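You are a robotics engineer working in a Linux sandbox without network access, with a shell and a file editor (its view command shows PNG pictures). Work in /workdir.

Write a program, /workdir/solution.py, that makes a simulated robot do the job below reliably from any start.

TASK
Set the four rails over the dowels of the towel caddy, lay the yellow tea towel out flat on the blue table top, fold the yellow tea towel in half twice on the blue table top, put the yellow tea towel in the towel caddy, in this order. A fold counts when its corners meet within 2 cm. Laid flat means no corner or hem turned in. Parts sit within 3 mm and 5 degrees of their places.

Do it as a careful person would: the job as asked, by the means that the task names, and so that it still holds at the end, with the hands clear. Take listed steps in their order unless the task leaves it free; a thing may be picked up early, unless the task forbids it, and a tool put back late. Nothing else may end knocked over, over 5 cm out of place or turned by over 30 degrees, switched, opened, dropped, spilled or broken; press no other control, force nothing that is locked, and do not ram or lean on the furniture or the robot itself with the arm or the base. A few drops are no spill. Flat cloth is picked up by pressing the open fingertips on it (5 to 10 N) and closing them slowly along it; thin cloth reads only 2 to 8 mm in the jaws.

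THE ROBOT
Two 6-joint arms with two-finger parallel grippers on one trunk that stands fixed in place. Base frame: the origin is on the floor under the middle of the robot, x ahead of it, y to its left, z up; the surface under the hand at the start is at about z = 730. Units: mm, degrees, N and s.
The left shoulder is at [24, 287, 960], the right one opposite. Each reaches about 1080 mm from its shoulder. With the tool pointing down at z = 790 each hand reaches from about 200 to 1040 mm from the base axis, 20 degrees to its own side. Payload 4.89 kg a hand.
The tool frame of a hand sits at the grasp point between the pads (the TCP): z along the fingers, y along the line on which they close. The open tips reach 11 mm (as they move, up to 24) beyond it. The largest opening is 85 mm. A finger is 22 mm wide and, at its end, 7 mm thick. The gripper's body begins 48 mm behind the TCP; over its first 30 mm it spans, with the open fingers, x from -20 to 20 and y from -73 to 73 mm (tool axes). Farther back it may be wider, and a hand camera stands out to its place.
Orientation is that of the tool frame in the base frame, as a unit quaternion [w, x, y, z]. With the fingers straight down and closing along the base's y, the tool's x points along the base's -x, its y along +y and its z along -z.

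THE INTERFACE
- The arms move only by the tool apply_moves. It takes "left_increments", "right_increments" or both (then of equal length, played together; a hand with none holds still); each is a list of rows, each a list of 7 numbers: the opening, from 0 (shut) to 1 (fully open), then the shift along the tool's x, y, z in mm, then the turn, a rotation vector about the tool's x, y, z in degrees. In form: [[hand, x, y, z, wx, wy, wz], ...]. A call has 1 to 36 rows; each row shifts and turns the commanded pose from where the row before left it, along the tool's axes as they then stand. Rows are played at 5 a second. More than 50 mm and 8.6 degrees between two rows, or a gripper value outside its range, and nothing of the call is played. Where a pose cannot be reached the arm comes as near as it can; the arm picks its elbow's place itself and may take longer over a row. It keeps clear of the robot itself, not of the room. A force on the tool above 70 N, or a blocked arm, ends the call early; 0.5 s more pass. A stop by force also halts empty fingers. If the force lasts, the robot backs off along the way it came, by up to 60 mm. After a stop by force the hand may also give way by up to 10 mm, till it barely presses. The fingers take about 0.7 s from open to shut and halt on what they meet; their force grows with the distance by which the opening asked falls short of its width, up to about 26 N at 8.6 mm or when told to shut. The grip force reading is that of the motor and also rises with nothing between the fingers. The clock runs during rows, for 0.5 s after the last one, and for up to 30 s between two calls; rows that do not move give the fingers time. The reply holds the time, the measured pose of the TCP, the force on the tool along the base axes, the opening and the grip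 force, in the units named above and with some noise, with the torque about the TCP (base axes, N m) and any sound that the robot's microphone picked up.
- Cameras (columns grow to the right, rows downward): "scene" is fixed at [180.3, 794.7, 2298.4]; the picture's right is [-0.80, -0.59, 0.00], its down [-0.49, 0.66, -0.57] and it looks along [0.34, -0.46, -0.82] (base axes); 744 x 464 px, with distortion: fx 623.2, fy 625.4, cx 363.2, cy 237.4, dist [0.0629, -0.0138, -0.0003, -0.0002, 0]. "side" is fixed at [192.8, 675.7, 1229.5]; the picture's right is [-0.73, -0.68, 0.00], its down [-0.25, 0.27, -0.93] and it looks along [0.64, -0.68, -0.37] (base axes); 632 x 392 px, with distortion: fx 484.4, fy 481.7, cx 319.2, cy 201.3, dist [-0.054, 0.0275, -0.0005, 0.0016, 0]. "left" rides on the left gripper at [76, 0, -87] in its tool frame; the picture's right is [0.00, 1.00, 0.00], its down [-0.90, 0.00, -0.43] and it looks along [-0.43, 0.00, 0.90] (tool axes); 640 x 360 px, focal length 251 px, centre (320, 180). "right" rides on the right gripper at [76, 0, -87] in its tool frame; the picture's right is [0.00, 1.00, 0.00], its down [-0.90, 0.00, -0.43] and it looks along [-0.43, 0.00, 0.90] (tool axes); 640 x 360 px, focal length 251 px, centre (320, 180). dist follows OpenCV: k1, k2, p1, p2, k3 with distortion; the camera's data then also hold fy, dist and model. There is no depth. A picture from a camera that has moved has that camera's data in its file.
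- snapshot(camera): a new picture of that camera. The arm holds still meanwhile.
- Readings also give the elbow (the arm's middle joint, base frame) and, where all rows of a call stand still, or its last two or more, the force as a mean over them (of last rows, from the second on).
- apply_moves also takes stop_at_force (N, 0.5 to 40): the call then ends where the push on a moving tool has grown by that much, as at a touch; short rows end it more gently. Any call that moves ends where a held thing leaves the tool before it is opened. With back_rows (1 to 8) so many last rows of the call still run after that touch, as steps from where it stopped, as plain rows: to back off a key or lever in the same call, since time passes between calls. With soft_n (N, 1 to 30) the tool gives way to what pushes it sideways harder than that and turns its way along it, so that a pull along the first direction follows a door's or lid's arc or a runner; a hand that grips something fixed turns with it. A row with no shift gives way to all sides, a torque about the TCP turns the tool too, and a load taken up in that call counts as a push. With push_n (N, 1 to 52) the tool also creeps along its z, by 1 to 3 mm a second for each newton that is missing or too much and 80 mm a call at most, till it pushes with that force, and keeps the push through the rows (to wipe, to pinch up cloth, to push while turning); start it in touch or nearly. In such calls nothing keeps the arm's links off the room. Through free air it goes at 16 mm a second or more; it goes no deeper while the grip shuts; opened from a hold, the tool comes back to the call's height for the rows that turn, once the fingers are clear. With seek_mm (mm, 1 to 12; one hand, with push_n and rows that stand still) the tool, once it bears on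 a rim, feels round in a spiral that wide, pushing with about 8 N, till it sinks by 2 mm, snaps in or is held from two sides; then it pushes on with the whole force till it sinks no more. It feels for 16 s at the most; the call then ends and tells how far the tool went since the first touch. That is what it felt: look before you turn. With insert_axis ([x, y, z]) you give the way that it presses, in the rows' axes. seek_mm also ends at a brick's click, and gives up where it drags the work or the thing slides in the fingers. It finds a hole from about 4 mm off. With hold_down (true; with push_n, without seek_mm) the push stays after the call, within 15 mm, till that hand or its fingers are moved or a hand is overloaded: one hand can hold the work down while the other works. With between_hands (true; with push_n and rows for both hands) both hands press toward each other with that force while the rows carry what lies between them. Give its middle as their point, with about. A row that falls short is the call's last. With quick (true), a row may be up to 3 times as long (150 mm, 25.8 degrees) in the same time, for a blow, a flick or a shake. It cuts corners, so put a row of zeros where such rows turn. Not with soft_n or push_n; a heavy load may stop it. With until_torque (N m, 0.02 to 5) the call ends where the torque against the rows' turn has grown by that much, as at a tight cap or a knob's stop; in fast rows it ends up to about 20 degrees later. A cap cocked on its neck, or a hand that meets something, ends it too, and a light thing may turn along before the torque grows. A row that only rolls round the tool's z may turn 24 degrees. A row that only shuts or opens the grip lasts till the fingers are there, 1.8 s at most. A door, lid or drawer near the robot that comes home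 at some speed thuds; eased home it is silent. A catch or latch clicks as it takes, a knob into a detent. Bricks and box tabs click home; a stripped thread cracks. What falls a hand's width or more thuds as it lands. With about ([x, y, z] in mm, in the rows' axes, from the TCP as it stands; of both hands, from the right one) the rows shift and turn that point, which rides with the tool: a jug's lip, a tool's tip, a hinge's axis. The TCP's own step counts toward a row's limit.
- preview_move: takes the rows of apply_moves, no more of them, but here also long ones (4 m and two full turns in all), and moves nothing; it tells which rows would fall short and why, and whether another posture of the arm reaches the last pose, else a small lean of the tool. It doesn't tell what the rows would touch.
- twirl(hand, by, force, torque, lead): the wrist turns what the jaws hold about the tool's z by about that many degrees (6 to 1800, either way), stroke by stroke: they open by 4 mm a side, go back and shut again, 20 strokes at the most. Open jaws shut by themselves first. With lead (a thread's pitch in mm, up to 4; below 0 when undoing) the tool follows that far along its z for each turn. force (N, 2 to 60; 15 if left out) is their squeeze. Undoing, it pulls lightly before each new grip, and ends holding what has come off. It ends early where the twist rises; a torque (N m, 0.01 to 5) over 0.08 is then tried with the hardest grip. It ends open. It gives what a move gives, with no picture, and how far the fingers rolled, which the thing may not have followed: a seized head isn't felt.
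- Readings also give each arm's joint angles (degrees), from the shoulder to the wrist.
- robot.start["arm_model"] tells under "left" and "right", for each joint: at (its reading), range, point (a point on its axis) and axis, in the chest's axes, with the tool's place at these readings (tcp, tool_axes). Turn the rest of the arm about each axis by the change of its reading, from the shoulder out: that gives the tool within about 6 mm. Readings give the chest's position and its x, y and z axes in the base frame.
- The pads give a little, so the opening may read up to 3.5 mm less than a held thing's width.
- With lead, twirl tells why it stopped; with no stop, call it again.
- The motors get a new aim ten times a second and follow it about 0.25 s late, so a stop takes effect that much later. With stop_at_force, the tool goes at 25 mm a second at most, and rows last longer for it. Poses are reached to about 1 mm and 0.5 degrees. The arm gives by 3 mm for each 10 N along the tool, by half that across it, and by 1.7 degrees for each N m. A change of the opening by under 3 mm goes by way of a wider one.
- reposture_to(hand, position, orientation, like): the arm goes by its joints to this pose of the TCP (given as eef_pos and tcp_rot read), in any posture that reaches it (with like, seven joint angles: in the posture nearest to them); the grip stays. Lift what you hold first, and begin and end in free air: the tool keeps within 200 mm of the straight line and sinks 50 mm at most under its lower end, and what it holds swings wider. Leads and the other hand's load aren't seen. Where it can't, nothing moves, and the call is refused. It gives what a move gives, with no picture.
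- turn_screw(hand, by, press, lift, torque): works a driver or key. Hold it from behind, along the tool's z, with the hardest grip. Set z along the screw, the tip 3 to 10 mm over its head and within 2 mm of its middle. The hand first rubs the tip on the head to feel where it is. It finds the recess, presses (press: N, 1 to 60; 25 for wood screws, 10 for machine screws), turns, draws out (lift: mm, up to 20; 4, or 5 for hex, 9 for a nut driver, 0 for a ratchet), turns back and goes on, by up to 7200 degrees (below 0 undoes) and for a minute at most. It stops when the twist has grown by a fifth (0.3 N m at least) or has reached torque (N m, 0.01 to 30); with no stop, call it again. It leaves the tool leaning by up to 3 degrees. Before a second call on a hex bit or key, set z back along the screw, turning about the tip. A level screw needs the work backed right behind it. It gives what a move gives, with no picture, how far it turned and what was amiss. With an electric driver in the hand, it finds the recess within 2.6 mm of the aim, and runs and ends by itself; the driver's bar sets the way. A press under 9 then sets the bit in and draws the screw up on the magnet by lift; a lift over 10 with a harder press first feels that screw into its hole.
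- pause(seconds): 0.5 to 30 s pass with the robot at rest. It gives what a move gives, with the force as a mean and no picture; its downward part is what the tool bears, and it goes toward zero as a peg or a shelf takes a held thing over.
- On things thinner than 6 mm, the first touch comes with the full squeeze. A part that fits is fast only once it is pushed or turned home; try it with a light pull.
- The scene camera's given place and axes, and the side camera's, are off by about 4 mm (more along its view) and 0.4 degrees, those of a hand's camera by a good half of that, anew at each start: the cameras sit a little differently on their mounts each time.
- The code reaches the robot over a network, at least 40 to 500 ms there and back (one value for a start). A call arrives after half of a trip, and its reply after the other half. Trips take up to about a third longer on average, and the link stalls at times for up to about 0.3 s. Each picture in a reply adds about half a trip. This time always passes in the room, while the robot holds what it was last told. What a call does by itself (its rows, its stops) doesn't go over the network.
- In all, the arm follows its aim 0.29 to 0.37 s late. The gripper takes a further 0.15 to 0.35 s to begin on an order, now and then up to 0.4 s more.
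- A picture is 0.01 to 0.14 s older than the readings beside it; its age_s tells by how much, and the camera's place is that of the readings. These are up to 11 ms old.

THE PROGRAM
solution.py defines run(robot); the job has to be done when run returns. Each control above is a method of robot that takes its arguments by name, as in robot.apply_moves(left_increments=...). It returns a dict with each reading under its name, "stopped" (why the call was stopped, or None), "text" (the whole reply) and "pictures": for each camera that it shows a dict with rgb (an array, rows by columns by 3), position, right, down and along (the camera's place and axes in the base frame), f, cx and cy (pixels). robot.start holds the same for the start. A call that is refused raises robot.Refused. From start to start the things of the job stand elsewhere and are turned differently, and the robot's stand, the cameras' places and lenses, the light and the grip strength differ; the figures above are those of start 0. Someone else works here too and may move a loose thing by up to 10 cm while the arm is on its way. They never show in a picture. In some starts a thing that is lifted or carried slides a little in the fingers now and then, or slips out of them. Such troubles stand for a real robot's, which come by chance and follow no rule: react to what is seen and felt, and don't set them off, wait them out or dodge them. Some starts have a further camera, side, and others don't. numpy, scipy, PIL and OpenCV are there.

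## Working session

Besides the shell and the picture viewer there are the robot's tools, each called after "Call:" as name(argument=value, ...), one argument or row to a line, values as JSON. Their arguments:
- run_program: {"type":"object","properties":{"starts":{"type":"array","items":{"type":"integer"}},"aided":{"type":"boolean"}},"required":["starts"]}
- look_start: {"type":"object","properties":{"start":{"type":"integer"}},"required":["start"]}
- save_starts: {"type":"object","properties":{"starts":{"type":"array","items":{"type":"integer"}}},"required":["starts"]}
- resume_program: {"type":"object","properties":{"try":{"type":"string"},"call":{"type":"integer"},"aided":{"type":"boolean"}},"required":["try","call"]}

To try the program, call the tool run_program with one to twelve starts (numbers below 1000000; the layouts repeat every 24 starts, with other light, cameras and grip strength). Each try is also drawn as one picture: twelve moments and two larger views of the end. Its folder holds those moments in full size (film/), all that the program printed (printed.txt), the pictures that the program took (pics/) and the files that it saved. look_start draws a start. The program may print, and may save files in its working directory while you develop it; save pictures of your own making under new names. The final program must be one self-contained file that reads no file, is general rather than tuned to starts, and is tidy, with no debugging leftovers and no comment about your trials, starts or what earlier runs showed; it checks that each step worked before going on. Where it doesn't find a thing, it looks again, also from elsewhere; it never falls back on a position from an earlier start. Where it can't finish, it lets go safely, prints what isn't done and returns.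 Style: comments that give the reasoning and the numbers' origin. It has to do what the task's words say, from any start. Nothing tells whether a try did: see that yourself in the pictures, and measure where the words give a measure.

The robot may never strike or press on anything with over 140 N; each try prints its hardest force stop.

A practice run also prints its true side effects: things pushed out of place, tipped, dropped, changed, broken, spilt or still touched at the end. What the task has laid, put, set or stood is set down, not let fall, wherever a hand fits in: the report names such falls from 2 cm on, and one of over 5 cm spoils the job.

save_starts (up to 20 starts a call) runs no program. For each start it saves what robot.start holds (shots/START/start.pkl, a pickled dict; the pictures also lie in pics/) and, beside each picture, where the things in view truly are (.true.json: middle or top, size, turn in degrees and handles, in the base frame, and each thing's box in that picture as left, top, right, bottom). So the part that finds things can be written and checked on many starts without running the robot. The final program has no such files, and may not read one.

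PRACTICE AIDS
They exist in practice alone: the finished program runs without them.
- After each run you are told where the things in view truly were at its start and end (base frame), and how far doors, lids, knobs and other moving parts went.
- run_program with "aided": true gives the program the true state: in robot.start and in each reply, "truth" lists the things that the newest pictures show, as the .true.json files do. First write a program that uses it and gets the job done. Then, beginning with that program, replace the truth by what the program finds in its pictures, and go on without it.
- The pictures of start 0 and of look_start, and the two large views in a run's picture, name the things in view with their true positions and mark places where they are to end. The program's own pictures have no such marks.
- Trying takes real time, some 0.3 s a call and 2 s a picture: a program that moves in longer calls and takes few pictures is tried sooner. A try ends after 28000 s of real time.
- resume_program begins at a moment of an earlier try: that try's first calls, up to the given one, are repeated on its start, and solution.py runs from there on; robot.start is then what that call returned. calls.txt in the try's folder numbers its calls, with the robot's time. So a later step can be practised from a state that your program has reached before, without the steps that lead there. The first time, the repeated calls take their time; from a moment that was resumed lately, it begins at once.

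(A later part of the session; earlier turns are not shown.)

```bash
cd /workdir; cat dev/p4_outline.py dev/p5_towel.py
```

```text
# ---------------------------------------------------------------- seeing the towel

Corner = collections.namedtuple("Corner", "tip inward")


def largest_part(mask, weight=None):
    labels, count = ndimage.label(mask)
    sizes = ndimage.sum(mask if weight is None else weight, labels, np.arange(1, count + 1))
    return labels == 1 + np.argmax(sizes) if count else mask


def within(mask, radius):
    return ndimage.distance_transform_edt(~mask) <= radius if mask.any() else mask


class Top:
    """The free part of the blue table top, left of the caddy, as seen from above."""

    CELL = 2.0

    def __init__(self, view, middle, right):
        self.low = np.array([middle[0] - 400, right])
        plan = grid(self.low, middle + [300, 520], self.CELL)
        redness, yellowness = view.read(view.redness, plan, TABLE), view.read(view.yellowness, plan, TABLE)
        blue = largest_part(ndimage.binary_opening((redness + yellowness < 0.2) & view.sees(plan, TABLE), iterations=3))
        if blue.mean() < 0.15:
            raise Trouble("the blue table top is not to be seen")
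        self.right = right
        self.near = np.percentile(np.where(blue, plan[..., 0], np.inf).min(0)[blue.any(0)], 10)
        self.left = np.percentile(np.where(blue, plan[..., 1], -np.inf).max(1)[blue.any(1)], 70)
        inside = (plan[..., 0] > self.near + 3) & (plan[..., 1] < self.left - 6)
        self.free = inside & ndimage.binary_fill_holes(within(yellowness > 0.5, 8) | blue)
        self.free &= ~within(inside & ~self.free, 2)

    def covers(self, xy):
        return ndimage.map_coordinates(self.free, np.moveaxis((xy - self.low) / self.CELL, -1, 0), order=0)

    def towel_in(self, view, distance):
        """Which pixels show the towel, when it is about this far from the camera."""
        pixels = grid((0, 0), view.clear.shape, 1.0)[..., ::-1]
        on_blue = self.covers(view.ground(pixels, TABLE)) & (view.ray(pixels)[..., 2] < 0)
        # Before the blue top, what is warm and bright and lies beside the yellow is one of the white stripes.
        # Elsewhere only the yellow itself tells the towel from wood, floor and paper.
        yellow = (view.yellowness > np.where(on_blue, 0.5, 0.72)) & (view.redness > 0.1) & (view.clear > 0)
        yellow = ndimage.binary_opening(yellow, iterations=2)
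        stripe = 14 * view.f / distance
        white = on_blue & (view.yellowness + view.redness > 0.25) & (view.light + view.redness > 0.33)
        bridged = ~within(~within(yellow, stripe), stripe)
        mask = (bridged | (white & within(yellow, 1.8 * stripe))) & (view.clear > 0)
        return ndimage.binary_fill_holes(largest_part(mask, yellow))


def hanging_corner(view, mask, under, bite):
    """Where to grip the lowest corner of a towel that hangs `under` this xy, or None.

    One view gives only the ray; the point is where that ray passes the line the towel hangs on.
    """
    rays = view.ray(np.argwhere(mask)[:, ::-1])
    ahead = under - view.position[:2]
    points = view.position + rays * (ahead @ ahead / (rays[:, :2] @ ahead))[:, None]
    points = points[np.linalg.norm(points[:, :2] - under, axis=1) < 160]
    if len(points) < 100:
        return None
    tip = points[np.argmin(points[:, 2])]
    near = points[np.linalg.norm(points - tip, axis=1) < 1.5 * bite]
    return tip + bite * unit(near.mean(0) - tip + UP)


def crossing(starts, points):
    """The point nearest to the rays from `starts` through `points`, and by how much they miss it."""
    flatten = [np.eye(3) - np.outer(unit(p - s), unit(p - s)) for s, p in zip(starts, points)]
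    point = np.linalg.solve(sum(flatten), sum(F @ s for F, s in zip(flatten, starts)))
    return point, max(np.linalg.norm(F @ (point - s)) for F, s in zip(flatten, starts))


class Outline:
    """The lying towel as one view shows it, drawn on the plane at height z."""

    CELL = 1.5

    def __init__(self, view, top, z=TABLE + 3):
        self.plan = plan = grid((top.near - 90, top.right - 300), (top.near + 560, top.left + 200), self.CELL)
        mask = top.towel_in(view, 1.1 * (view.position[2] - z))
        self.mask = largest_part(view.read(mask, plan, z) > 0.5)
        self.yellowness, self.light = (view.read(a, plan, z) for a in (view.yellowness, view.light))
        self.points = plan[self.mask]
        self.area = len(self.points) * self.CELL ** 2
        self.whole = not (within(self.mask, 3) & ~view.sees(plan, z)).any()
        self.rim = plan[self.mask & ~ndimage.binary_erosion(self.mask)]

    def corner(self, outward):
        """The tip that stands out farthest this way, and the way in from it."""
        tip = self.rim[np.argmax(self.rim @ outward)]
        near = self.points[np.linalg.norm(self.points - tip, axis=1) < 55]
        return Corner(tip, unit(near.mean(0) - tip))

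    def lengthwise(self, xy, radius):
        """Heading of the towel's long hems around xy: they cross the stripes."""
        inside = ndimage.binary_erosion(self.mask, iterations=4) & (np.linalg.norm(self.plan - xy, axis=-1) < radius)
        dx, dy = (ndimage.gaussian_filter(self.yellowness, 1.5, order=o)[inside] for o in ((1, 0), (0, 1)))
        return np.degrees(np.angle(np.sum((dx + 1j * dy) ** 2))) / 2

    def box(self):
        """Middle, heading of the longer side, and (length, width) of the smallest rectangle around it."""
        middle, size, angle = cv2.minAreaRect(self.rim.astype(np.float32))
        return np.array(middle), angle + (90 if size[1] > size[0] else 0), np.sort(size)[::-1]

    def axes(self):
        """The directions of that rectangle's sides that point most nearly ahead and to the left."""
        ahead = direction(wrap(self.box()[1], 90))
        return ahead, across(ahead)


# ---------------------------------------------------------------- handling the towel

TIPS = 24.0                            # the shut fingertips end this far beyond the TCP
BITE = 22.0                            # a corner is pinched this far in from its tip
THINNEST = 0.85                        # shut on nothing, the jaws read less than this
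TOWARD = {"left": -90.0, "right": 90.0}          # the yaw at which a hand's camera looks at the other hand


def pitched(hand, degrees, splay=0.0):
    """Closing along x with the camera on the outer side, the wrist swung outward and the fingers forward."""
    return turn([0, 1, 0], -degrees) @ facing(TOWARD[hand], splay)


class Cloth:
    """Looking at the towel, pinching it and smoothing it. Places are those of the fingertips."""

    def __init__(self, station):
        self.station, self.arms = station, station.arms
        caddy = station.caddy
        right = caddy[1] + np.abs(rotation2(caddy[2])[1]) @ BOARD / 2
        middle = np.array([caddy[0], right + 320])
        self.top = Top(station.look("left", middle, 600), middle, right)
        self.near, self.right, self.left = self.top.near, self.top.right, self.top.left

    def outline(self, view):
        o = Outline(view, self.top)
        SHOW(view, o)
        return o

    def survey(self):
        """The whole towel, seen by the left hand."""
        middle = np.array([self.near + 190, (self.right + self.left) / 2])
        for offset, height, yaw in (((0, 0), 600, 0), ((0, -120), 560, -90), ((0, 120), 600, -90), ((0, -280), 600, 0)):
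            outline = self.outline(self.station.look("left", middle + offset, height, yaw))
            if outline.area > 0.06 * TOWEL.prod() and outline.whole:
                return outline
        raise Trouble("the towel is not to be seen")

    def reach(self, hand, xy, height, R, axis=None):
        """The waypoint that puts the fingertips `height` over the table at xy, leaning R if it must."""
        tips = at(xy, TABLE + height)
        R = self.arms.lean(hand, tips - TIPS * R[:, 2], R, axis)
        return tips - TIPS * R[:, 2], R

    def tips(self, hand):
        p, R = self.arms.aim[hand]
        return p + TIPS * R[:, 2] - TABLE * UP

    def carry(self, step=30, **routes):
        """Move what the hands hold through waypoints (xy, height, orientation)."""
        self.arms.follow({h: [self.reach(h, *w) for w in route] for h, route in routes.items()}, step=step)
        self.check_hold(*routes)

    def check_hold(self, *hands):
        # Shut on nothing the jaws read under 0.8 mm, on a single layer's pleat over 2.
        if min(self.arms.width(h) for h in hands) < THINNEST:
            raise Slipped("the towel is not in the fingers")

    def pinch(self, hand, xy, yaw, opening=45.0, tilt=0.0, over=70):
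        """Press the open fingertips on the cloth and shut them slowly along it."""
        arms = self.arms
        # Both fingers must touch, so the hand may lean about the closing line only.
        p, R = self.reach(hand, xy, 0, facing(yaw, tilt), axis=facing(yaw)[:, 1])
        arms.follow({hand: [(at(p, max(p[2] + over, min(arms.aim[hand][0][2], p[2] + 140))), R, opening), (p + over * UP,)]})
        arms.go(hand, p - 20 * UP, step=6, stop_at_force=4)
        down = [float(v) for v in R.T @ -UP]
        arms.follow({hand: [(None, None, opening * k / 3) for k in (3, 2, 1, 0)]}, push_n=7, insert_axis=down)
        arms.go(hand, arms.aim[hand][0] + 12 * UP, R)
        NOTE("pinch", hand, np.round(xy), round(yaw), arms.width(hand))
        self.check_hold(hand)

    def let_go(self, *hands, away=(0, 0), opening=40.0):
        arms = self.arms
        arms.follow({h: [(None, None, opening)] + [self.reach(h, self.tips(h)[:2] + away, self.tips(h)[2] + up, arms.aim[h][1]) for up in (3, 110)]
                     for h in hands}, step=24)

    def smooth(self, xy, shift, hand="left"):
        """Press the shut fingers lightly on the cloth and draw it along."""
        arms = self.arms
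        p, R = self.reach(hand, xy + shift, 0, DOWN)
        p = p - at(shift, 0)
        arms.follow({hand: [(p + 90 * UP, R, 0.0), (p + 25 * UP,)]})
        arms.go(hand, p - 15 * UP, step=6, stop_at_force=3)
        arms.go(hand, arms.aim[hand][0] + at(shift, 0), step=12, push_n=4, insert_axis=[float(v) for v in R.T @ -UP])
        arms.go(hand, arms.aim[hand][0] + 90 * UP)

    def draw(self, opening=0.0, **paths):
        """Press the fingertips lightly on the cloth and draw it along a path of (xy, yaw)."""
        arms = self.arms

        def route(hand, steps, height):
            return [self.reach(hand, xy, height, facing(yaw)) for xy, yaw in paths[hand][steps]]

        arms.follow({h: [(*route(h, np.s_[:1], 100)[0], opening)] + route(h, np.s_[:1], 30) for h in paths})
        for h in paths:
            arms.follow({h: route(h, np.s_[:1], -25)}, step=6, stop_at_force=3)
        arms.follow({h: route(h, np.s_[1:], self.tips(h)[2]) for h in paths}, step=14, push_n=4)
        arms.follow({h: route(h, np.s_[-1:], 90) for h in paths})

    def take_overhang(self, y, splay):
        """Grip what sticks out over the table's edge at y[hand], one finger above and one below, so that it stays flat."""
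        arms = self.arms

        def lower_tip(hand, back, height, opening):
            R = pitched(hand, 50, splay)
            upward = R[:, 1] * np.sign(R[2, 1])
            beyond = TIPS - 13 * (opening / FULL_OPENING) ** 2
            return at((self.near - back, y[hand]), TABLE + height) - beyond * R[:, 2] + opening / 2 * upward, R, opening

        arms.follow({h: [lower_tip(h, 45, 60, 74), lower_tip(h, 45, -44, 74), lower_tip(h, 12, -44, 74)] for h in HANDS})
        arms.follow({h: [lower_tip(h, 5, -42, 74), lower_tip(h, 5, 5, 74)] for h in HANDS}, step=8)
        SNAP("left"); SNAP("right")
        arms.follow({h: [lower_tip(h, 5, 5, opening) for opening in range(60, -1, -10)] for h in HANDS}, rest=3)
        NOTE("overhang", [arms.width(h) for h in HANDS], [arms.force(h) for h in HANDS])

    def stretch(self, span):
        """Part the hands until the cloth between them is taut; tells how far apart they got."""
        arms = self.arms
        apart = self.tips("left") - self.tips("right")
        shift = unit(apart) * (span - np.linalg.norm(apart)) / 2
        arms.follow({h: [(arms.aim[h][0] + s * shift,)] for h, s in zip(HANDS, (1, -1))}, step=5, stop_at_force=2.5)
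        self.check_hold(*HANDS)
        NOTE("stretch", span, np.linalg.norm(self.tips("left") - self.tips("right")).round(), arms.force("left"), arms.force("right"))
        return np.linalg.norm(self.tips("left") - self.tips("right"))


class Spreader:
    """Finds two corners of a long hem by letting the towel hang: its lowest point is always a corner."""

    def __init__(self, cloth):
        self.cloth, self.arms, self.station = cloth, cloth.arms, cloth.station
        self.R = {}                            # how each hand is turned while it holds the towel

    def eye(self, hand, under, yaw):
        """Look at what hangs `under` this xy from 300 mm away and 30 degrees above, so that the blue top lies behind it."""
        R = facing(yaw, 52)
        camera = at(under - 300 * direction(yaw), TABLE + 240)
        self.arms.go(hand, camera - R @ [76, 0, -87], R, FULL_OPENING, rest=2)
        view = self.station.view(hand)
        mask = self.cloth.top.towel_in(view, 340)
        point = hanging_corner(view, mask, under, BITE)
        SHOW2(view, mask, point)
        return view.position, point

    def hang(self, holder, under, height, step=20):
        self.cloth.carry(**{holder: [(under, height, self.R[holder])]}, step=step)

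    def find_lowest(self, holder, taker, under, yaw):
        """Bring the lowest corner close over the table and find it in two views; None if they disagree."""
        for _ in range(5):
            first, seen = self.eye(taker, under, yaw - 18)
            if seen is not None and abs(seen[2] - TABLE - 85) < 30:
                break
            height = self.cloth.tips(holder)[2] - (110 if seen is None else seen[2] - TABLE - 85)
            if not 200 < height < 700:
                raise Trouble("the hanging towel is not to be seen")
            self.hang(holder, under, height)
        second, again = self.eye(taker, under, yaw + 18)
        if seen is None or again is None:
            return None
        point, miss = crossing((first, second), (seen, again))
        NOTE("tip", point.round(), "miss", round(miss, 1), "length", round(self.cloth.tips(holder)[2] + TABLE - point[2])); TRUTH("hang")
        return point if miss < 6 and np.linalg.norm(point[:2] - under) < 130 and point[2] > TABLE + 30 else None

    def take_lowest(self, holder, taker):
        """Hang the towel from one hand and grip its lowest corner with the other; returns the drop between them."""
        cloth, arms = self.cloth, self.arms
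        under = np.array([cloth.near + 145, cloth.right + (180 if holder == "left" else 130)])
        start = cloth.tips(holder)
        cloth.carry(**{holder: [(start[:2], max(start[2], 300), self.R[holder]), (under, 630, self.R[holder])]}, step=40)
        for swing in (0, 25, -22, 10):
            yaw = (40 if taker == "right" else -10) + swing
            point = self.find_lowest(holder, taker, under, yaw)
            if point is None:
                continue
            lift = max(TABLE + 75 - point[2], 0)           # room for the camera under the taking hand
            if lift > 3:
                self.hang(holder, under, cloth.tips(holder)[2] + lift, step=10)
            R = self.R[taker] = facing(yaw, 65)
            grip = point + lift * UP + 2 * R[:, 2]
            arms.follow({taker: [(grip - 130 * R[:, 2], R), (grip - 60 * R[:, 2],)]})
            arms.go(taker, grip, step=12)
            SNAP(taker)
            arms.go(taker, opening=0)
            NOTE("took", taker, arms.width(taker))
            if THINNEST < arms.width(taker) < 6:
                return cloth.tips(holder)[2] + TABLE - grip[2]
            arms.follow({taker: [(None, None, FULL_OPENING), (grip - 130 * R[:, 2],)]})
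        raise Trouble("the hanging corner could not be gripped")

    def both(self, x, y, span, *heights):
        self.cloth.carry(**{h: [((x, y + s * span / 2), z, self.R[h])] for h, s, z in zip(HANDS, (1, -1), heights * 2)})

    def diagonal(self, y):
        """From any heap to two opposite corners in the hands; returns how far apart these are."""
        cloth, arms = self.cloth, self.arms
        outline = cloth.survey()
        corner = outline.corner(unit(np.array([cloth.near + 135, cloth.right + 250]) - outline.points.mean(0) + [1, 0]))
        yaw = wrap(heading(corner.inward) + 90, 180)
        cloth.pinch("left", corner.tip + 30 * corner.inward, yaw)
        self.R["left"] = facing(yaw)
        holder, taker = HANDS
        for round_ in range(4):
            drop = self.take_lowest(holder, taker)
            self.both(cloth.near + 180, y, max(drop - 70, 220), 350)
            span = cloth.stretch(600) if drop > 440 and round_ else 0
            if span > 490:
                return span
            self.both(cloth.near + 180, y, max(0.6 * drop, 220), 250)
            p, R = arms.aim[holder]
            arms.follow({holder: [(None, None, 60), (p - 60 * R[:, 2],), (p - 120 * R[:, 2] + 60 * UP,)]})
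            holder, taker = taker, holder
        raise Trouble("two opposite corners were not found")

    def hem(self):
        """From two opposite corners to the two ends of a long hem, by way of the table."""
        cloth, both = self.cloth, self.both
        y = cloth.right + 300
        span = self.diagonal(y - 50)
        TRUTH("diagonal")
        both(cloth.near + 340, y, span - 25, 320)
        both(cloth.near + 335, y, span - 25, 250)
        self.R["left"] = facing(-10, 30)
        both(cloth.near + 100, y, span - 35, 20, 140)
        cloth.let_go("left", away=(0, 30))
        flaps = cloth.outline(self.station.look("left", np.array([cloth.near + 220, y + 60]), 560))
        corner = flaps.corner(direction(30))
        apart = np.linalg.norm(corner.tip - cloth.tips("right")[:2])
        NOTE("flap", corner.tip.round(), round(apart), round(heading(corner.inward))); TRUTH("flaps")
        if corner.tip[0] < cloth.near + 190 or not 320 < apart < 490:
            raise Trouble("the far corner of the long hem does not lie open")
        cloth.pinch("left", corner.tip + BITE * corner.inward, heading(corner.inward) + 90)
        self.R["left"] = facing(-90, 25)
        both(cloth.near + 200, y - 50, 300, 300)
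        both(cloth.near + 220, y + 10, 370, 420)
        span = cloth.stretch(500)
        TRUTH("hem")
        if not 380 < span < 495:
            raise Trouble("the hands do not hold the two ends of a long hem")
        return span

    def run(self):
        cloth, both = self.cloth, self.both
        span = self.hem() - 15
        y = cloth.right + 310
        both(cloth.near + 260, y, span, 370)
        both(cloth.near + 250, y, span, 320)
        self.R["right"] = facing(50, 15)
        both(cloth.near + 45, y, span, 130)
        both(cloth.near + 110, y, span, 20)
        cloth.let_go(*HANDS)
        self.station.park("right")
        outline = cloth.survey()
        corners = {"left": outline.corner(direction(45)), "right": outline.corner(direction(-45))}
        hem = corners["left"].tip - corners["right"].tip
        NOTE("far", corners["right"].tip.round(), corners["left"].tip.round(), np.linalg.norm(hem).round()); TRUTH("pass1")
        if not 440 < np.linalg.norm(hem) < 515:
            raise Trouble("the far corners do not lie open")
        along = unit(hem)
        for hand, side in (("right", 1), ("left", -1)):
            cloth.pinch(hand, corners[hand].tip + 20 * side * along + 10 * across(along), heading(along) + 180, opening=40)
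        self.R = {h: facing(-90) for h in HANDS}
        y = cloth.right + 315
        both(cloth.near + 230, y, 420, 200)
        both(cloth.near + 260, y, 420, 400)
        span = cloth.stretch(500) - 10
        TRUTH("hem2")
        both(cloth.near + 365, y, span, 380)
        both(cloth.near + 360, y, span, 325)
        self.R = {h: turn([0, 1, 0], -45) @ facing(-90) for h in HANDS}
        both(cloth.near + 220, y, span, 215)
        both(cloth.near + 45, y, span, 14)
        cloth.let_go(*HANDS, away=(-70, 0), opening=20)
        self.station.park("right")
```

```bash
cd /workdir; cat dev/p6_fold.py dev/xlib.py dev/ex21.py
```

```text
# ---------------------------------------------------------------- folding and putting away

class Folder:
    """Folds the flat towel, long hem to long hem and then end to end, and lays it in the caddy."""

    def __init__(self, cloth):
        self.cloth, self.arms, self.station = cloth, cloth.arms, cloth.station

    def both(self, y, span, *way, step=25):
        self.cloth.carry(**{h: [((x, y + s * span / 2), z, turn([0, 1, 0], -a) @ facing(self.yaw[h])) for x, z, a in way] for h, s in zip(HANDS, (1, -1))}, step=step)

    def first_fold(self, flat):
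        cloth, arms = self.cloth, self.arms
        ahead, left = flat.axes()
        inward = {"left": -left, "right": left}
        grip = {h: np.mean([flat.corner(s * ahead - inward[h]).tip for s in (-1, 1)], axis=0) + 14 * inward[h] for h in HANDS}
        for h in HANDS:
            cloth.pinch(h, grip[h], heading(inward[h]), opening=52)
        self.yaw = TOWARD
        span, (x, y) = np.linalg.norm(grip["left"] - grip["right"]) - 4, (grip["left"] + grip["right"]) / 2
        self.both(y, span, (x, 40, 0), (x, 185, 0))
        TRUTH("hang", "left")
        y = cloth.right + 290
        self.both(y, span, (cloth.near - 30, 185, 0), (cloth.near - 30, 90, 0), (cloth.near + 60, 60, 0), (cloth.near + 185, 16, 0), step=20)
        TRUTH("down", "left")
        cloth.let_go(*HANDS, away=(30, 0), opening=20)
        self.station.park("right")

    def swing_strip(self, strip):
        cloth = self.cloth
        middle, angle, _ = strip.box()
        angle %= 180
        goal = np.array([cloth.near + 275, cloth.right + 185])
        shares = np.linspace(0, 1, 7)
        cloth.draw(**{h: [(middle + k * (goal - middle) + arm * direction((1 - k) * angle), -k * angle) for k in shares]
                      for h, arm in (("left", 130), ("right", -190))})
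        self.station.park("right")

    def to_edge(self, outline, overhang):
        """Draw a folded towel until its near end sticks out over the table's edge; tells where to grip that."""
        cloth = self.cloth
        ahead, left = outline.axes()
        ends = np.array([outline.corner(s * left - 2 * ahead).tip for s in (1, -1)])
        middle, half = ends.mean(0), np.linalg.norm(ends[0] - ends[1]) / 2
        yaw = heading(ends[0] - ends[1]) - 90
        NOTE("end", ends.round(), round(yaw, 1))
        cloth.draw(opening=FULL_OPENING, left=[(middle + 60 * direction(yaw), yaw), (np.array([cloth.near - overhang + 60, middle[1]]), 0)])
        TRUTH("edge", "left")
        return {"left": middle[1] + half - 18, "right": middle[1] - half + 18}

    def second_fold(self, strip):
        cloth, arms = self.cloth, self.arms
        y = self.to_edge(strip, 22)
        cloth.take_overhang(y, 18)
        way = ((0, 30, 50), (-50, 130, 35), (-70, 225, 20), (30, 240, 0))
        cloth.carry(**{h: [((cloth.near + x, y[h]), z, pitched(h, a, 18)) for x, z, a in way] for h in HANDS}, step=25)
        for way in (((140, 170), (85, 85)), ((36, 14),)):
            ends = {h: cloth.outline(self.station.view(h)).corner(direction(a)).tip for h, a in zip(HANDS, (30, -30))}
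            left = unit(ends["left"] - ends["right"])
            ahead = -across(left)
            NOTE("far", ends); TRUTH("arc2")
            goal = {"left": ends["left"] - 18 * left}
            goal["right"] = goal["left"] - (y["left"] - y["right"]) * left
            R = {h: turn(UP, heading(ahead)) @ pitched(h, 0, 18) for h in HANDS}
            arms.follow({h: [cloth.reach(h, goal[h] - s * ahead, z, R[h], axis=R[h][:, 1]) for s, z in way] for h in HANDS}, step=20)
        TRUTH("down2", "left")
        cloth.let_go(*HANDS, away=18 * ahead, opening=24)
        self.station.park("right")

    def swing_packet(self, packet):
        cloth = self.cloth
        middle, angle, _ = packet.box()
        by = 180 - wrap(angle, 180)
        turning = np.array([cloth.near + 165, cloth.right + 185])
        cloth.draw(opening=FULL_OPENING, left=[(middle, -90), (turning, -80), (turning, by - 90), (turning - [15, 40], by - 90)])

    def stow(self, packet):
        cloth, arms, caddy = self.cloth, self.arms, self.station.caddy
        y = self.to_edge(packet, 28)
        cloth.take_overhang(y, 18)
        span, middle = y["left"] - y["right"], (y["left"] + y["right"]) / 2

        def both(*way, step=20):
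            cloth.carry(**{h: [(xy + s * span / 2 * direction(yaw + 90), z, turn(UP, yaw) @ pitched(h, a, 18)) for xy, yaw, z, a in way]
                           for h, s in zip(HANDS, (1, -1))}, step=step)
        both(((cloth.near, middle), 0, 30, 50), ((cloth.near + 60, middle), 0, 300, 0))
        TRUTH("lifted", "left"); SNAP("right")
        along = direction(caddy[2])
        both(*[(caddy[:2] + s * along, caddy[2], z, 0) for s, z in ((-140, 300), (-180, 300), (-180, 240), (-110, 205), (20, 105))])
        TRUTH("down", "left")
        both((caddy[:2] + 88 * along, caddy[2], 28, 0), step=12)
        TRUTH("down", "left")
        cloth.let_go(*HANDS, away=10 * along, opening=22)
import time
LOGS=[]
def LOG(*a): open("moves.log","a").write(" ".join(map(str,a))+"\n")
Z=730
def things(a,name): return [t for t in a.now['truth'] if t['name']==name]
def snap(a,c):
    r=a.robot.snapshot(camera=c); a.now.update(r); return r['pictures'][c]
def tw(a,c='scene'):
    snap(a,c); t=things(a,'yellow tea towel')
    if not t: snap(a,'scene'); t=things(a,'yellow tea towel')
    t=t[0]; C=np.array(t['own_corners']); print('TOWEL',C.astype(int).tolist(),t['lies_open'],t['top_z'],[round(np.linalg.norm(C[i]-C[i-1])) for i in range(4)],'call',N[0]); return C
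N=[0]
class Count:
    def __init__(s,r): s.r=r; s.start=r.start; s.Refused=r.Refused
    def __getattr__(s,k):
        def f(**kw):
            N[0]+=1; return getattr(s.r,k)(**kw)
        return f
def pinch(a,spots,w=40,force=7,rows=3,lift=40):
    a.follow({h:[(at(p,840),R,w),(at(p,768),)] for h,(p,R) in spots.items()})
    for h,(p,R) in spots.items():
        a.go(h,at(p,735),step=6,stop_at_force=4,rest=0)
        a.follow({h:[(None,None,w*(1-i/rows)) for i in range(rows+1)]},push_n=force)
        a.go(h,a.aim[h][0]+[0,0,8])
    a.follow({h:[(a.aim[h][0]+[0,0,lift],)] for h in spots})
    print('PINCH',[a.width(h) for h in spots])
def drag(a,h,p,q,R=DOWN,force=4,w=0):
    R=a.lean(h,at(p,750),R)
    a.follow({h:[(at(p,840),R,w),(at(p,768),)]})
    a.go(h,at(p,735),step=6,stop_at_force=3,rest=0)
    a.go(h,at(q,a.aim[h][0][2]),step=10,push_n=force)
    a.go(h,a.aim[h][0]+[0,0,60])
def hem_pinch(a,h,E,v,bite,w,rise,force=7,rows=3,yaw=None,lift=30,end=None):
    """E hem point, v outward unit; inner finger `rise` higher than the outer."""
    u=np.array([v[1],-v[0]]); R0=facing(heading(u) if yaw is None else yaw)
    def RR(w): return turn([u[0],u[1],0],-np.degrees(np.arcsin(rise/(max(w,end or w0)+7))))@R0
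    w0=w
    R=RR(w); P=at(E-v*(bite-w/2),0)-R[:,2]*20*[1,1,0]
    a.follow({h:[(at(P,820),R,w),(at(P,766),)]})
    a.go(h,at(P,735),step=6,stop_at_force=4,rest=0)
    a.follow({h:[(None,None,w)]*2},push_n=force,rest=3)
    print('  touch z',a.pose(h)[0][2],'F',a.force(h),'torque',np.array(a.now[h+'_torque'])[:2]@u)
    a.follow({h:[(None,RR(w*(1-i/rows)),w*(1-i/rows)) for i in range(1,rows+1)]},push_n=force)
    z=a.pose(h)[0]; w1=a.width(h)
    a.go(h,a.aim[h][0]+[0,0,lift],R0)
    print('PINCH',(bite,w,rise,force),z,w1,a.width(h))
    return P[:2]
np.set_printoptions(suppress=True,linewidth=200)
def NOTE(*a): open("notes.log","a").write("[%d] "%N[0]+" ".join(map(str,a))+"\n")
def run(robot):
    import traceback
    try: main(Count(robot))
    except Exception as e:
        open("trace.log","w").write(traceback.format_exc()); print("CRASH",repr(e)[:150],N[0])
ST=[None]
def SHOW(view,o):
    z=TABLE+3
    img=np.stack([view.read(view.rgb[...,k],o.plan,z) for k in (2,1,0)],-1).astype(np.uint8)
    img[o.mask & ~ndimage.binary_erosion(o.mask)]=(0,0,255)
    cv2.imwrite("o%04d.png"%N[0],img[::-1,::-1])
def TRUTH(tag,cam=None):
    a=ST[0].arms
    if 'truth' not in a.now: return
    if cam: snap(a,cam)
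    t=things(a,'yellow tea towel')
    if not t: return NOTE('TRUE',tag,'unseen')
    t=t[0]; C=np.array(t['own_corners'])
    NOTE('TRUE',tag,str(C.astype(int).tolist()).replace(' ',''),t['lies_open'],t['top_z'],[round(np.linalg.norm(C[i]-C[i-1])) for i in range(4)])
    return C
def SNAP(c=None):
    a=ST[0].arms; snap(a,c if c else 'side' if 'side' in a.robot.start['pictures'] else 'scene')
def begin(robot):
    st=Station(robot); ST[0]=st
    st.park('left'); st.find_caddy(); st.park('right'); return st
def SHOW2(view,mask,tip):
    img=view.rgb[...,::-1].astype(np.uint8).copy(); img[mask & ~ndimage.binary_erosion(mask)]=(0,0,255)
    if tip is not None: cv2.circle(img,tuple(int(v) for v in view.pixel(tip[:2],tip[2])),5,(0,255,0),1)
    cv2.imwrite("h%04d.png"%N[0],img[::-1,::-1])
def rep(c,tag,o=None):
    o=o or c.survey(); TRUTH(tag); m,ang,size=o.box(); NOTE(tag,'box',m.round(),round(ang,1),size.round(),'fill',round(o.area/size.prod(),3)); return o
def main(robot):
    st=begin(robot); c=Cloth(st); f=Folder(c); NOTE('near',c.near)
    o=rep(c,'fold1')
    f.swing_strip(o); o=rep(c,'strip')
    f.second_fold(o); o=rep(c,'fold2')
    f.swing_packet(o); o=rep(c,'swung')
    f.stow(o); st.park('left')
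    v=st.look('right',st.caddy[:2],450); o=Outline(v,c.top,BOARD_TOP+6); SHOW(v,o); rep(c,'caddy',o)
```

```bash
cd /workdir; cat dev/p2_vision.py
```

```text
# ---------------------------------------------------------------- seeing

TABLE = 730.0                          # height of the table top, as the task gives it
# Sizes of the things, in mm. The dowels stand 140 apart, half a rail's thickness inside each edge.
BOARD = np.array([316.0, 248.0])
BOARD_TOP = TABLE + 12
DOWEL_LENGTH = 14.0
RAIL_LENGTH, RAIL_THICK, RAIL_HEIGHT = 220.0, 16.0, 40.0
HOLE_PITCH = 140.0
TOWEL = np.array([500.0, 350.0])


def rotation2(degrees):
    return turn(UP, degrees)[:2, :2]


def across(v):
    return np.array([-v[1], v[0]])


class View:
    """One picture of a hand camera, with its geometry and its colours."""

    def __init__(self, picture, mount=np.zeros(6), table_colour=None, opening=FULL_OPENING):
        self.picture = picture
        self.rgb = np.asarray(picture["rgb"]).astype(np.float32)
        self.f, self.centre = picture["f"], np.array([picture["cx"], picture["cy"]]) - 0.5
        self.remount(mount)
        # The own fingers reach up to row 215; wide open, they leave a window between them.
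        self.clear = np.zeros(self.rgb.shape[:2], np.float32)
        self.clear[1:200, 1:-1] = 1
        if opening > 80:
            self.clear[200:330, 245:395] = 1
        # Colours are log ratios to the table's blue, which cancels each camera's cast and gain.
        soft = cv2.GaussianBlur(self.rgb, (0, 0), 0.8) + 4
        self.table_colour = self.bluest(soft) if table_colour is None else table_colour
        red, self.light, blue = np.moveaxis(np.log(soft / self.table_colour), 2, 0)
        self.redness, self.yellowness = red - self.light, self.light - blue

    def remount(self, mount):
        """Apply a correction (shift in mm, turn in degrees, camera axes) to the camera's given place."""
        axes = np.array([self.picture[k] for k in ("right", "down", "along")], float).T
        self.position = np.array(self.picture["position"], float) + axes @ mount[:3]
        self.axes = axes @ Rotation.from_rotvec(mount[3:], degrees=True).as_matrix()

    def bluest(self, soft):
        colours = soft[:200].reshape(-1, 3)
        warmth = np.log(colours[:, 0] / colours[:, 2])
        return np.median(colours[warmth < np.percentile(warmth, 12) + 0.1], axis=0)

    def pixel(self, xy, z):
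        xy = np.asarray(xy, float)
        points = np.concatenate([xy, np.broadcast_to(z, xy.shape[:-1])[..., None]], axis=-1)
        d = (points - self.position) @ self.axes
        return self.centre + self.f * d[..., :2] / np.maximum(d[..., 2:], 1e-3)

    def ray(self, uv):
        uv = (np.asarray(uv, float) - self.centre) / self.f
        return np.concatenate([uv, np.ones(uv.shape[:-1] + (1,))], axis=-1) @ self.axes.T

    def ground(self, uv, z):
        d = self.ray(uv)
        return self.position[:2] + d[..., :2] * (z - self.position[2]) / d[..., 2:]

    def read(self, image, xy, z):
        """An image's values where the points (xy, z) appear; zero outside the picture."""
        uv = self.pixel(xy, z)
        return ndimage.map_coordinates(image.astype(np.float32), [uv[..., 1], uv[..., 0]], order=1)

    def sees(self, xy, z):
        return self.read(self.clear, xy, z) > 0.99

    def hide_rail(self, middle, yaw, top):
        """Take what a rail covers out of the usable part of the picture."""
        corners = middle + np.array([[1, 1], [1, -1], [-1, -1], [-1, 1]]) * [RAIL_LENGTH / 2, RAIL_THICK / 2] @ rotation2(-yaw)
        outline = np.vstack([self.pixel(corners, top), self.pixel(corners, top - RAIL_HEIGHT)])
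        cv2.fillConvexPoly(self.clear, cv2.convexHull(np.clip(outline, -9999, 9999).round().astype(np.int32)), 0.0)

    # Against the table the board measures redness 0.4 and yellowness 0.6, a rail 0.45 and 0.35,
    # the towel 0.4 and 0.85. Glare and shade move these by some 0.15.
    def warm(self):
        return np.clip((self.redness + self.yellowness - 0.35) / 0.4, 0, 1)

    def brown(self):
        not_board = np.clip((0.58 - self.yellowness - 0.2 * self.light) / 0.15, 0, 1)
        return np.clip((self.redness - 0.15) / 0.17, 0, 1) * not_board

    def yellow(self):
        return self.yellowness > 0.72


def grid(low, high, cell):
    """World xy of the cells of a plan view; rows run along x and columns along y."""
    return np.stack(np.meshgrid(*(np.arange(a, b, cell) for a, b in zip(low, high)), indexing="ij"), axis=-1)


def spot_patch(view, image, size, z, low=(560, -800), high=(960, 600), cell=4.0):
    """(x, y, yaw) and contrast of the rectangle of this size that stands out most from its rim."""
    reach = cell * np.ceil((np.linalg.norm(size) / 2 + 16) / cell)
    plan = grid(np.array(low) - reach, np.array(high) + reach, cell)
    seen = view.sees(plan, z).astype(np.float32)
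    values = view.read(image, plan, z) * seen
    allowed = ((plan >= low) & (plan <= high)).all(-1)
    cells = grid([-reach] * 2, [reach + 1] * 2, cell)

    def mean(part, least_seen):
        total, share = (cv2.filter2D(a, -1, part / part.sum()) for a in (values, seen))
        return total / np.maximum(share, least_seen)

    best, highest = np.zeros(3), -np.inf
    for yaw in np.arange(-90, 90, cell * 0.75):
        local = cells @ rotation2(yaw)
        outside = (np.abs(local) - np.array(size) / 2).max(-1)
        rim = (outside > 0) & (outside < 16)
        # Each half of the rim counts by itself, or the border of a large patch would pass too.
        rims = np.maximum(mean(rim & (local[..., 1] > 0), 0.4), mean(rim & (local[..., 1] < 0), 0.4))
        score = np.where(allowed, mean(outside < 0, 0.75) - rims, -np.inf)
        if score.max() > highest:
            best, highest = np.r_[plan.reshape(-1, 2)[score.argmax()], yaw], score.max()
    return best, highest


def board_edges(view, pose, search):
    """Pixels on the outline of the board's top within `search` mm of `pose`, and each one's side."""
    pixels, sides = [], []
    steps = np.arange(-search - 3, search + 3.1, 0.25)
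    for side in range(4):
        out = direction(pose[2] + 90 * side)
        half, span = BOARD[side % 2] / 2, BOARD[1 - side % 2] / 2
        along = np.arange(4 - span, span - 3, 2.0)
        along = along[np.abs(np.abs(along) - HOLE_PITCH / 2) > 9]
        lines = pose[:2] + along[:, None, None] * across(out) + (half + steps)[:, None] * out
        # Red falls off from the bright top both to the table and to the board's own side face.
        red = view.read(view.rgb[..., 0], lines, BOARD_TOP)
        pixel_mm = np.linalg.norm(at(pose[:2] + half * out, BOARD_TOP) - view.position) / view.f
        fall = -ndimage.gaussian_filter1d(red, 2.5 * pixel_mm, axis=1, order=1)
        wood = view.read(view.warm(), lines - 2 * pixel_mm * out, BOARD_TOP)
        for line, drop, on_board, seen in zip(lines, fall, wood, view.sees(lines, BOARD_TOP)):
            k = 12 + np.argmax(drop[12:-12])
            peak = np.clip(drop[k - 12:k + 13] - drop[k] / 2, 0, None)
            if seen[k - 12:k + 13].all() and seen[len(seen) // 2] and on_board[k - 12] > 0.5 and drop[k] * pixel_mm > 1.5:
                pixels.append(view.pixel(peak @ line[k - 12:k + 13] / peak.sum(), BOARD_TOP))
                sides.append(side)
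    return np.reshape(pixels, (-1, 2)), np.array(sides, int)


def edge_misfit(view, pose, pixels, sides):
    """How far outside the board's outline at `pose` the edge pixels lie, in pixels."""
    points = view.ground(pixels, BOARD_TOP)
    out = direction(pose[2] + 90 * sides).T
    distance = np.hypot(np.linalg.norm(points - view.position[:2], axis=1), view.position[2] - BOARD_TOP)
    return (((points - pose[:2]) * out).sum(1) - BOARD[sides % 2] / 2) * view.f / distance


def fit_board(views, pose, mount, free_mount=False, searches=(14, 5, 3)):
    """Fit the board's pose, and if asked the camera's mount, to its outline in these views.

    Also returns how many edge points agree with the result on each side, and their share of all.
    """
    x = np.r_[pose, mount, -0.2]
    prior = np.r_[pose, np.zeros(6), -0.2]
    # The task puts a hand camera's error at some 2.5 mm and 0.25 degrees; the last unknown is
    # the fraction of a pixel by which blur moves every edge.
    slack = np.r_[3, 3, 1, np.full(3, 2.5), np.full(3, 0.25), 0.2]
    free = np.r_[np.ones(3), np.full(7, free_mount)].astype(bool)
    for search in searches:
        edges = [board_edges(v, x[:3], search) for v in views]

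        def misfit(values):
            x[free] = values
            for v in views:
                v.remount(x[3:9])
            errors = [edge_misfit(v, x[:3], *e) - x[9] for v, e in zip(views, edges)]
            return np.concatenate([0.3 * (x - prior) / slack * free] + errors)

        fit = optimize.least_squares(misfit, x[free], loss="soft_l1" if search > 5 else "cauchy", f_scale=0.3)
        good = np.abs(misfit(fit.x)[len(x):]) < 0.7
    sides = np.concatenate([e[1] for e in edges])
    return x[:3], x[3:9], np.bincount(sides[good], minlength=4), good.sum() / max(len(good), 1)


def find_holes(view, z, low, high):
    """Middles and contrasts of the dark round spots, of a rail hole's size, on the plane at height z."""
    plan = grid(low, high, 1.0)
    light = view.read(np.log(view.rgb[..., 0] + 6), plan, z)
    xx, yy, xy = (9 * ndimage.gaussian_filter(light, 3.0, order=o) for o in ((2, 0), (0, 2), (1, 1)))
    # The smaller curvature is large in a pit only, not in the dark gap between two rails.
    pit = (xx + yy) / 2 - np.hypot((xx - yy) / 2, xy)
    pit *= ndimage.binary_erosion(view.sees(plan, z), iterations=5)
    holes = []
    for i, j in np.argwhere((pit == ndimage.maximum_filter(pit, 9)) & (pit > 0.04)):
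        near = np.s_[i - 4:i + 5, j - 4:j + 5]
        weight = np.clip(pit[near] - pit[i, j] / 2, 0, None)
        holes.append((np.tensordot(weight, plan[near], 2) / weight.sum(), pit[i, j]))
    return holes


Rail = collections.namedtuple("Rail", "middle yaw top")


def find_rails(view, z, low, high):
    """The upright rails whose tops are at z: two holes at the right pitch, joined by dark wood."""
    holes = find_holes(view, z, low, high)
    pairs = []
    for (i, (a, first)), (j, (b, second)) in itertools.combinations(enumerate(holes), 2):
        error = abs(np.linalg.norm(b - a) - HOLE_PITCH)
        if error > 4:
            continue
        along = unit(b - a)
        top = (a + b) / 2 + grid([-56, -4], [57, 5], 4.0) @ np.array([along, across(along)])
        rims = np.array([p + 7.5 * s * along for p in (a, b) for s in (-1, 1)])
        reddish = np.mean(view.read(view.redness, top, z) > 0.22)
        dark = np.median(view.read(view.light, top, z)) < 0 and np.median(view.read(view.yellowness, top, z)) < 0.55
        even = np.std(view.read(view.light, top, z))
        if reddish > 0.9 and dark and view.read(view.redness, rims, z).min() > 0.18:
            pairs.append((min(first, second) * (1 - error / 8) / (1 + 5 * even), i, j, (a + b) / 2, heading(along)))
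    rails, used = [], set()
    for score, i, j, middle, yaw in sorted(pairs, key=lambda pair: -pair[0]):
        if score > 0.045 and not {i, j} & used:
            used |= {i, j}
            rails.append(Rail(middle, wrap(yaw, 180), z))
    return rails


def held_hole(view, expected, along, z):
    """Middle of a held rail's hole near `expected`, by its rim: what shows through it may be dark or light."""
    centres = expected + grid([-16, -2], [16.1, 2.1], 0.25) @ np.array([along, across(along)])
    spokes = direction(np.arange(0, 360, 15)).T
    inner, outer = (np.stack([view.read(image, centres[:, :, None] + radius * spokes, z)
                              for image in (view.light, view.light + view.redness)]) for radius in (3.9, 5.1))
    score = np.minimum(np.abs(outer - inner).max(0), 0.4).mean(-1)
    best = score > score.max() - 0.02
    return centres[best].mean(0) if score.max() > 0.2 else None


def held_top(view, middle, along, z):
    """Height of a held rail's top, expected near z, from how wide it looks below the camera."""
    steps = np.arange(5, 11.5, 0.1)
    spine = middle + np.r_[-84:-77, -62:-36][:, None, None] * along
    half = []
    for side in (-1, 1):
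        lines = spine + side * steps[:, None] * across(along)
        colours = np.stack([view.read(np.log(view.rgb[..., k] + 8), lines, z) for k in range(3)], axis=-1)
        change = np.linalg.norm(ndimage.gaussian_filter1d(colours, 3, axis=1, order=1), axis=-1)
        half.append(steps[change.argmax(1)])
    return view.position[2] - (view.position[2] - z) * RAIL_THICK / np.median(half[0] + half[1])
```

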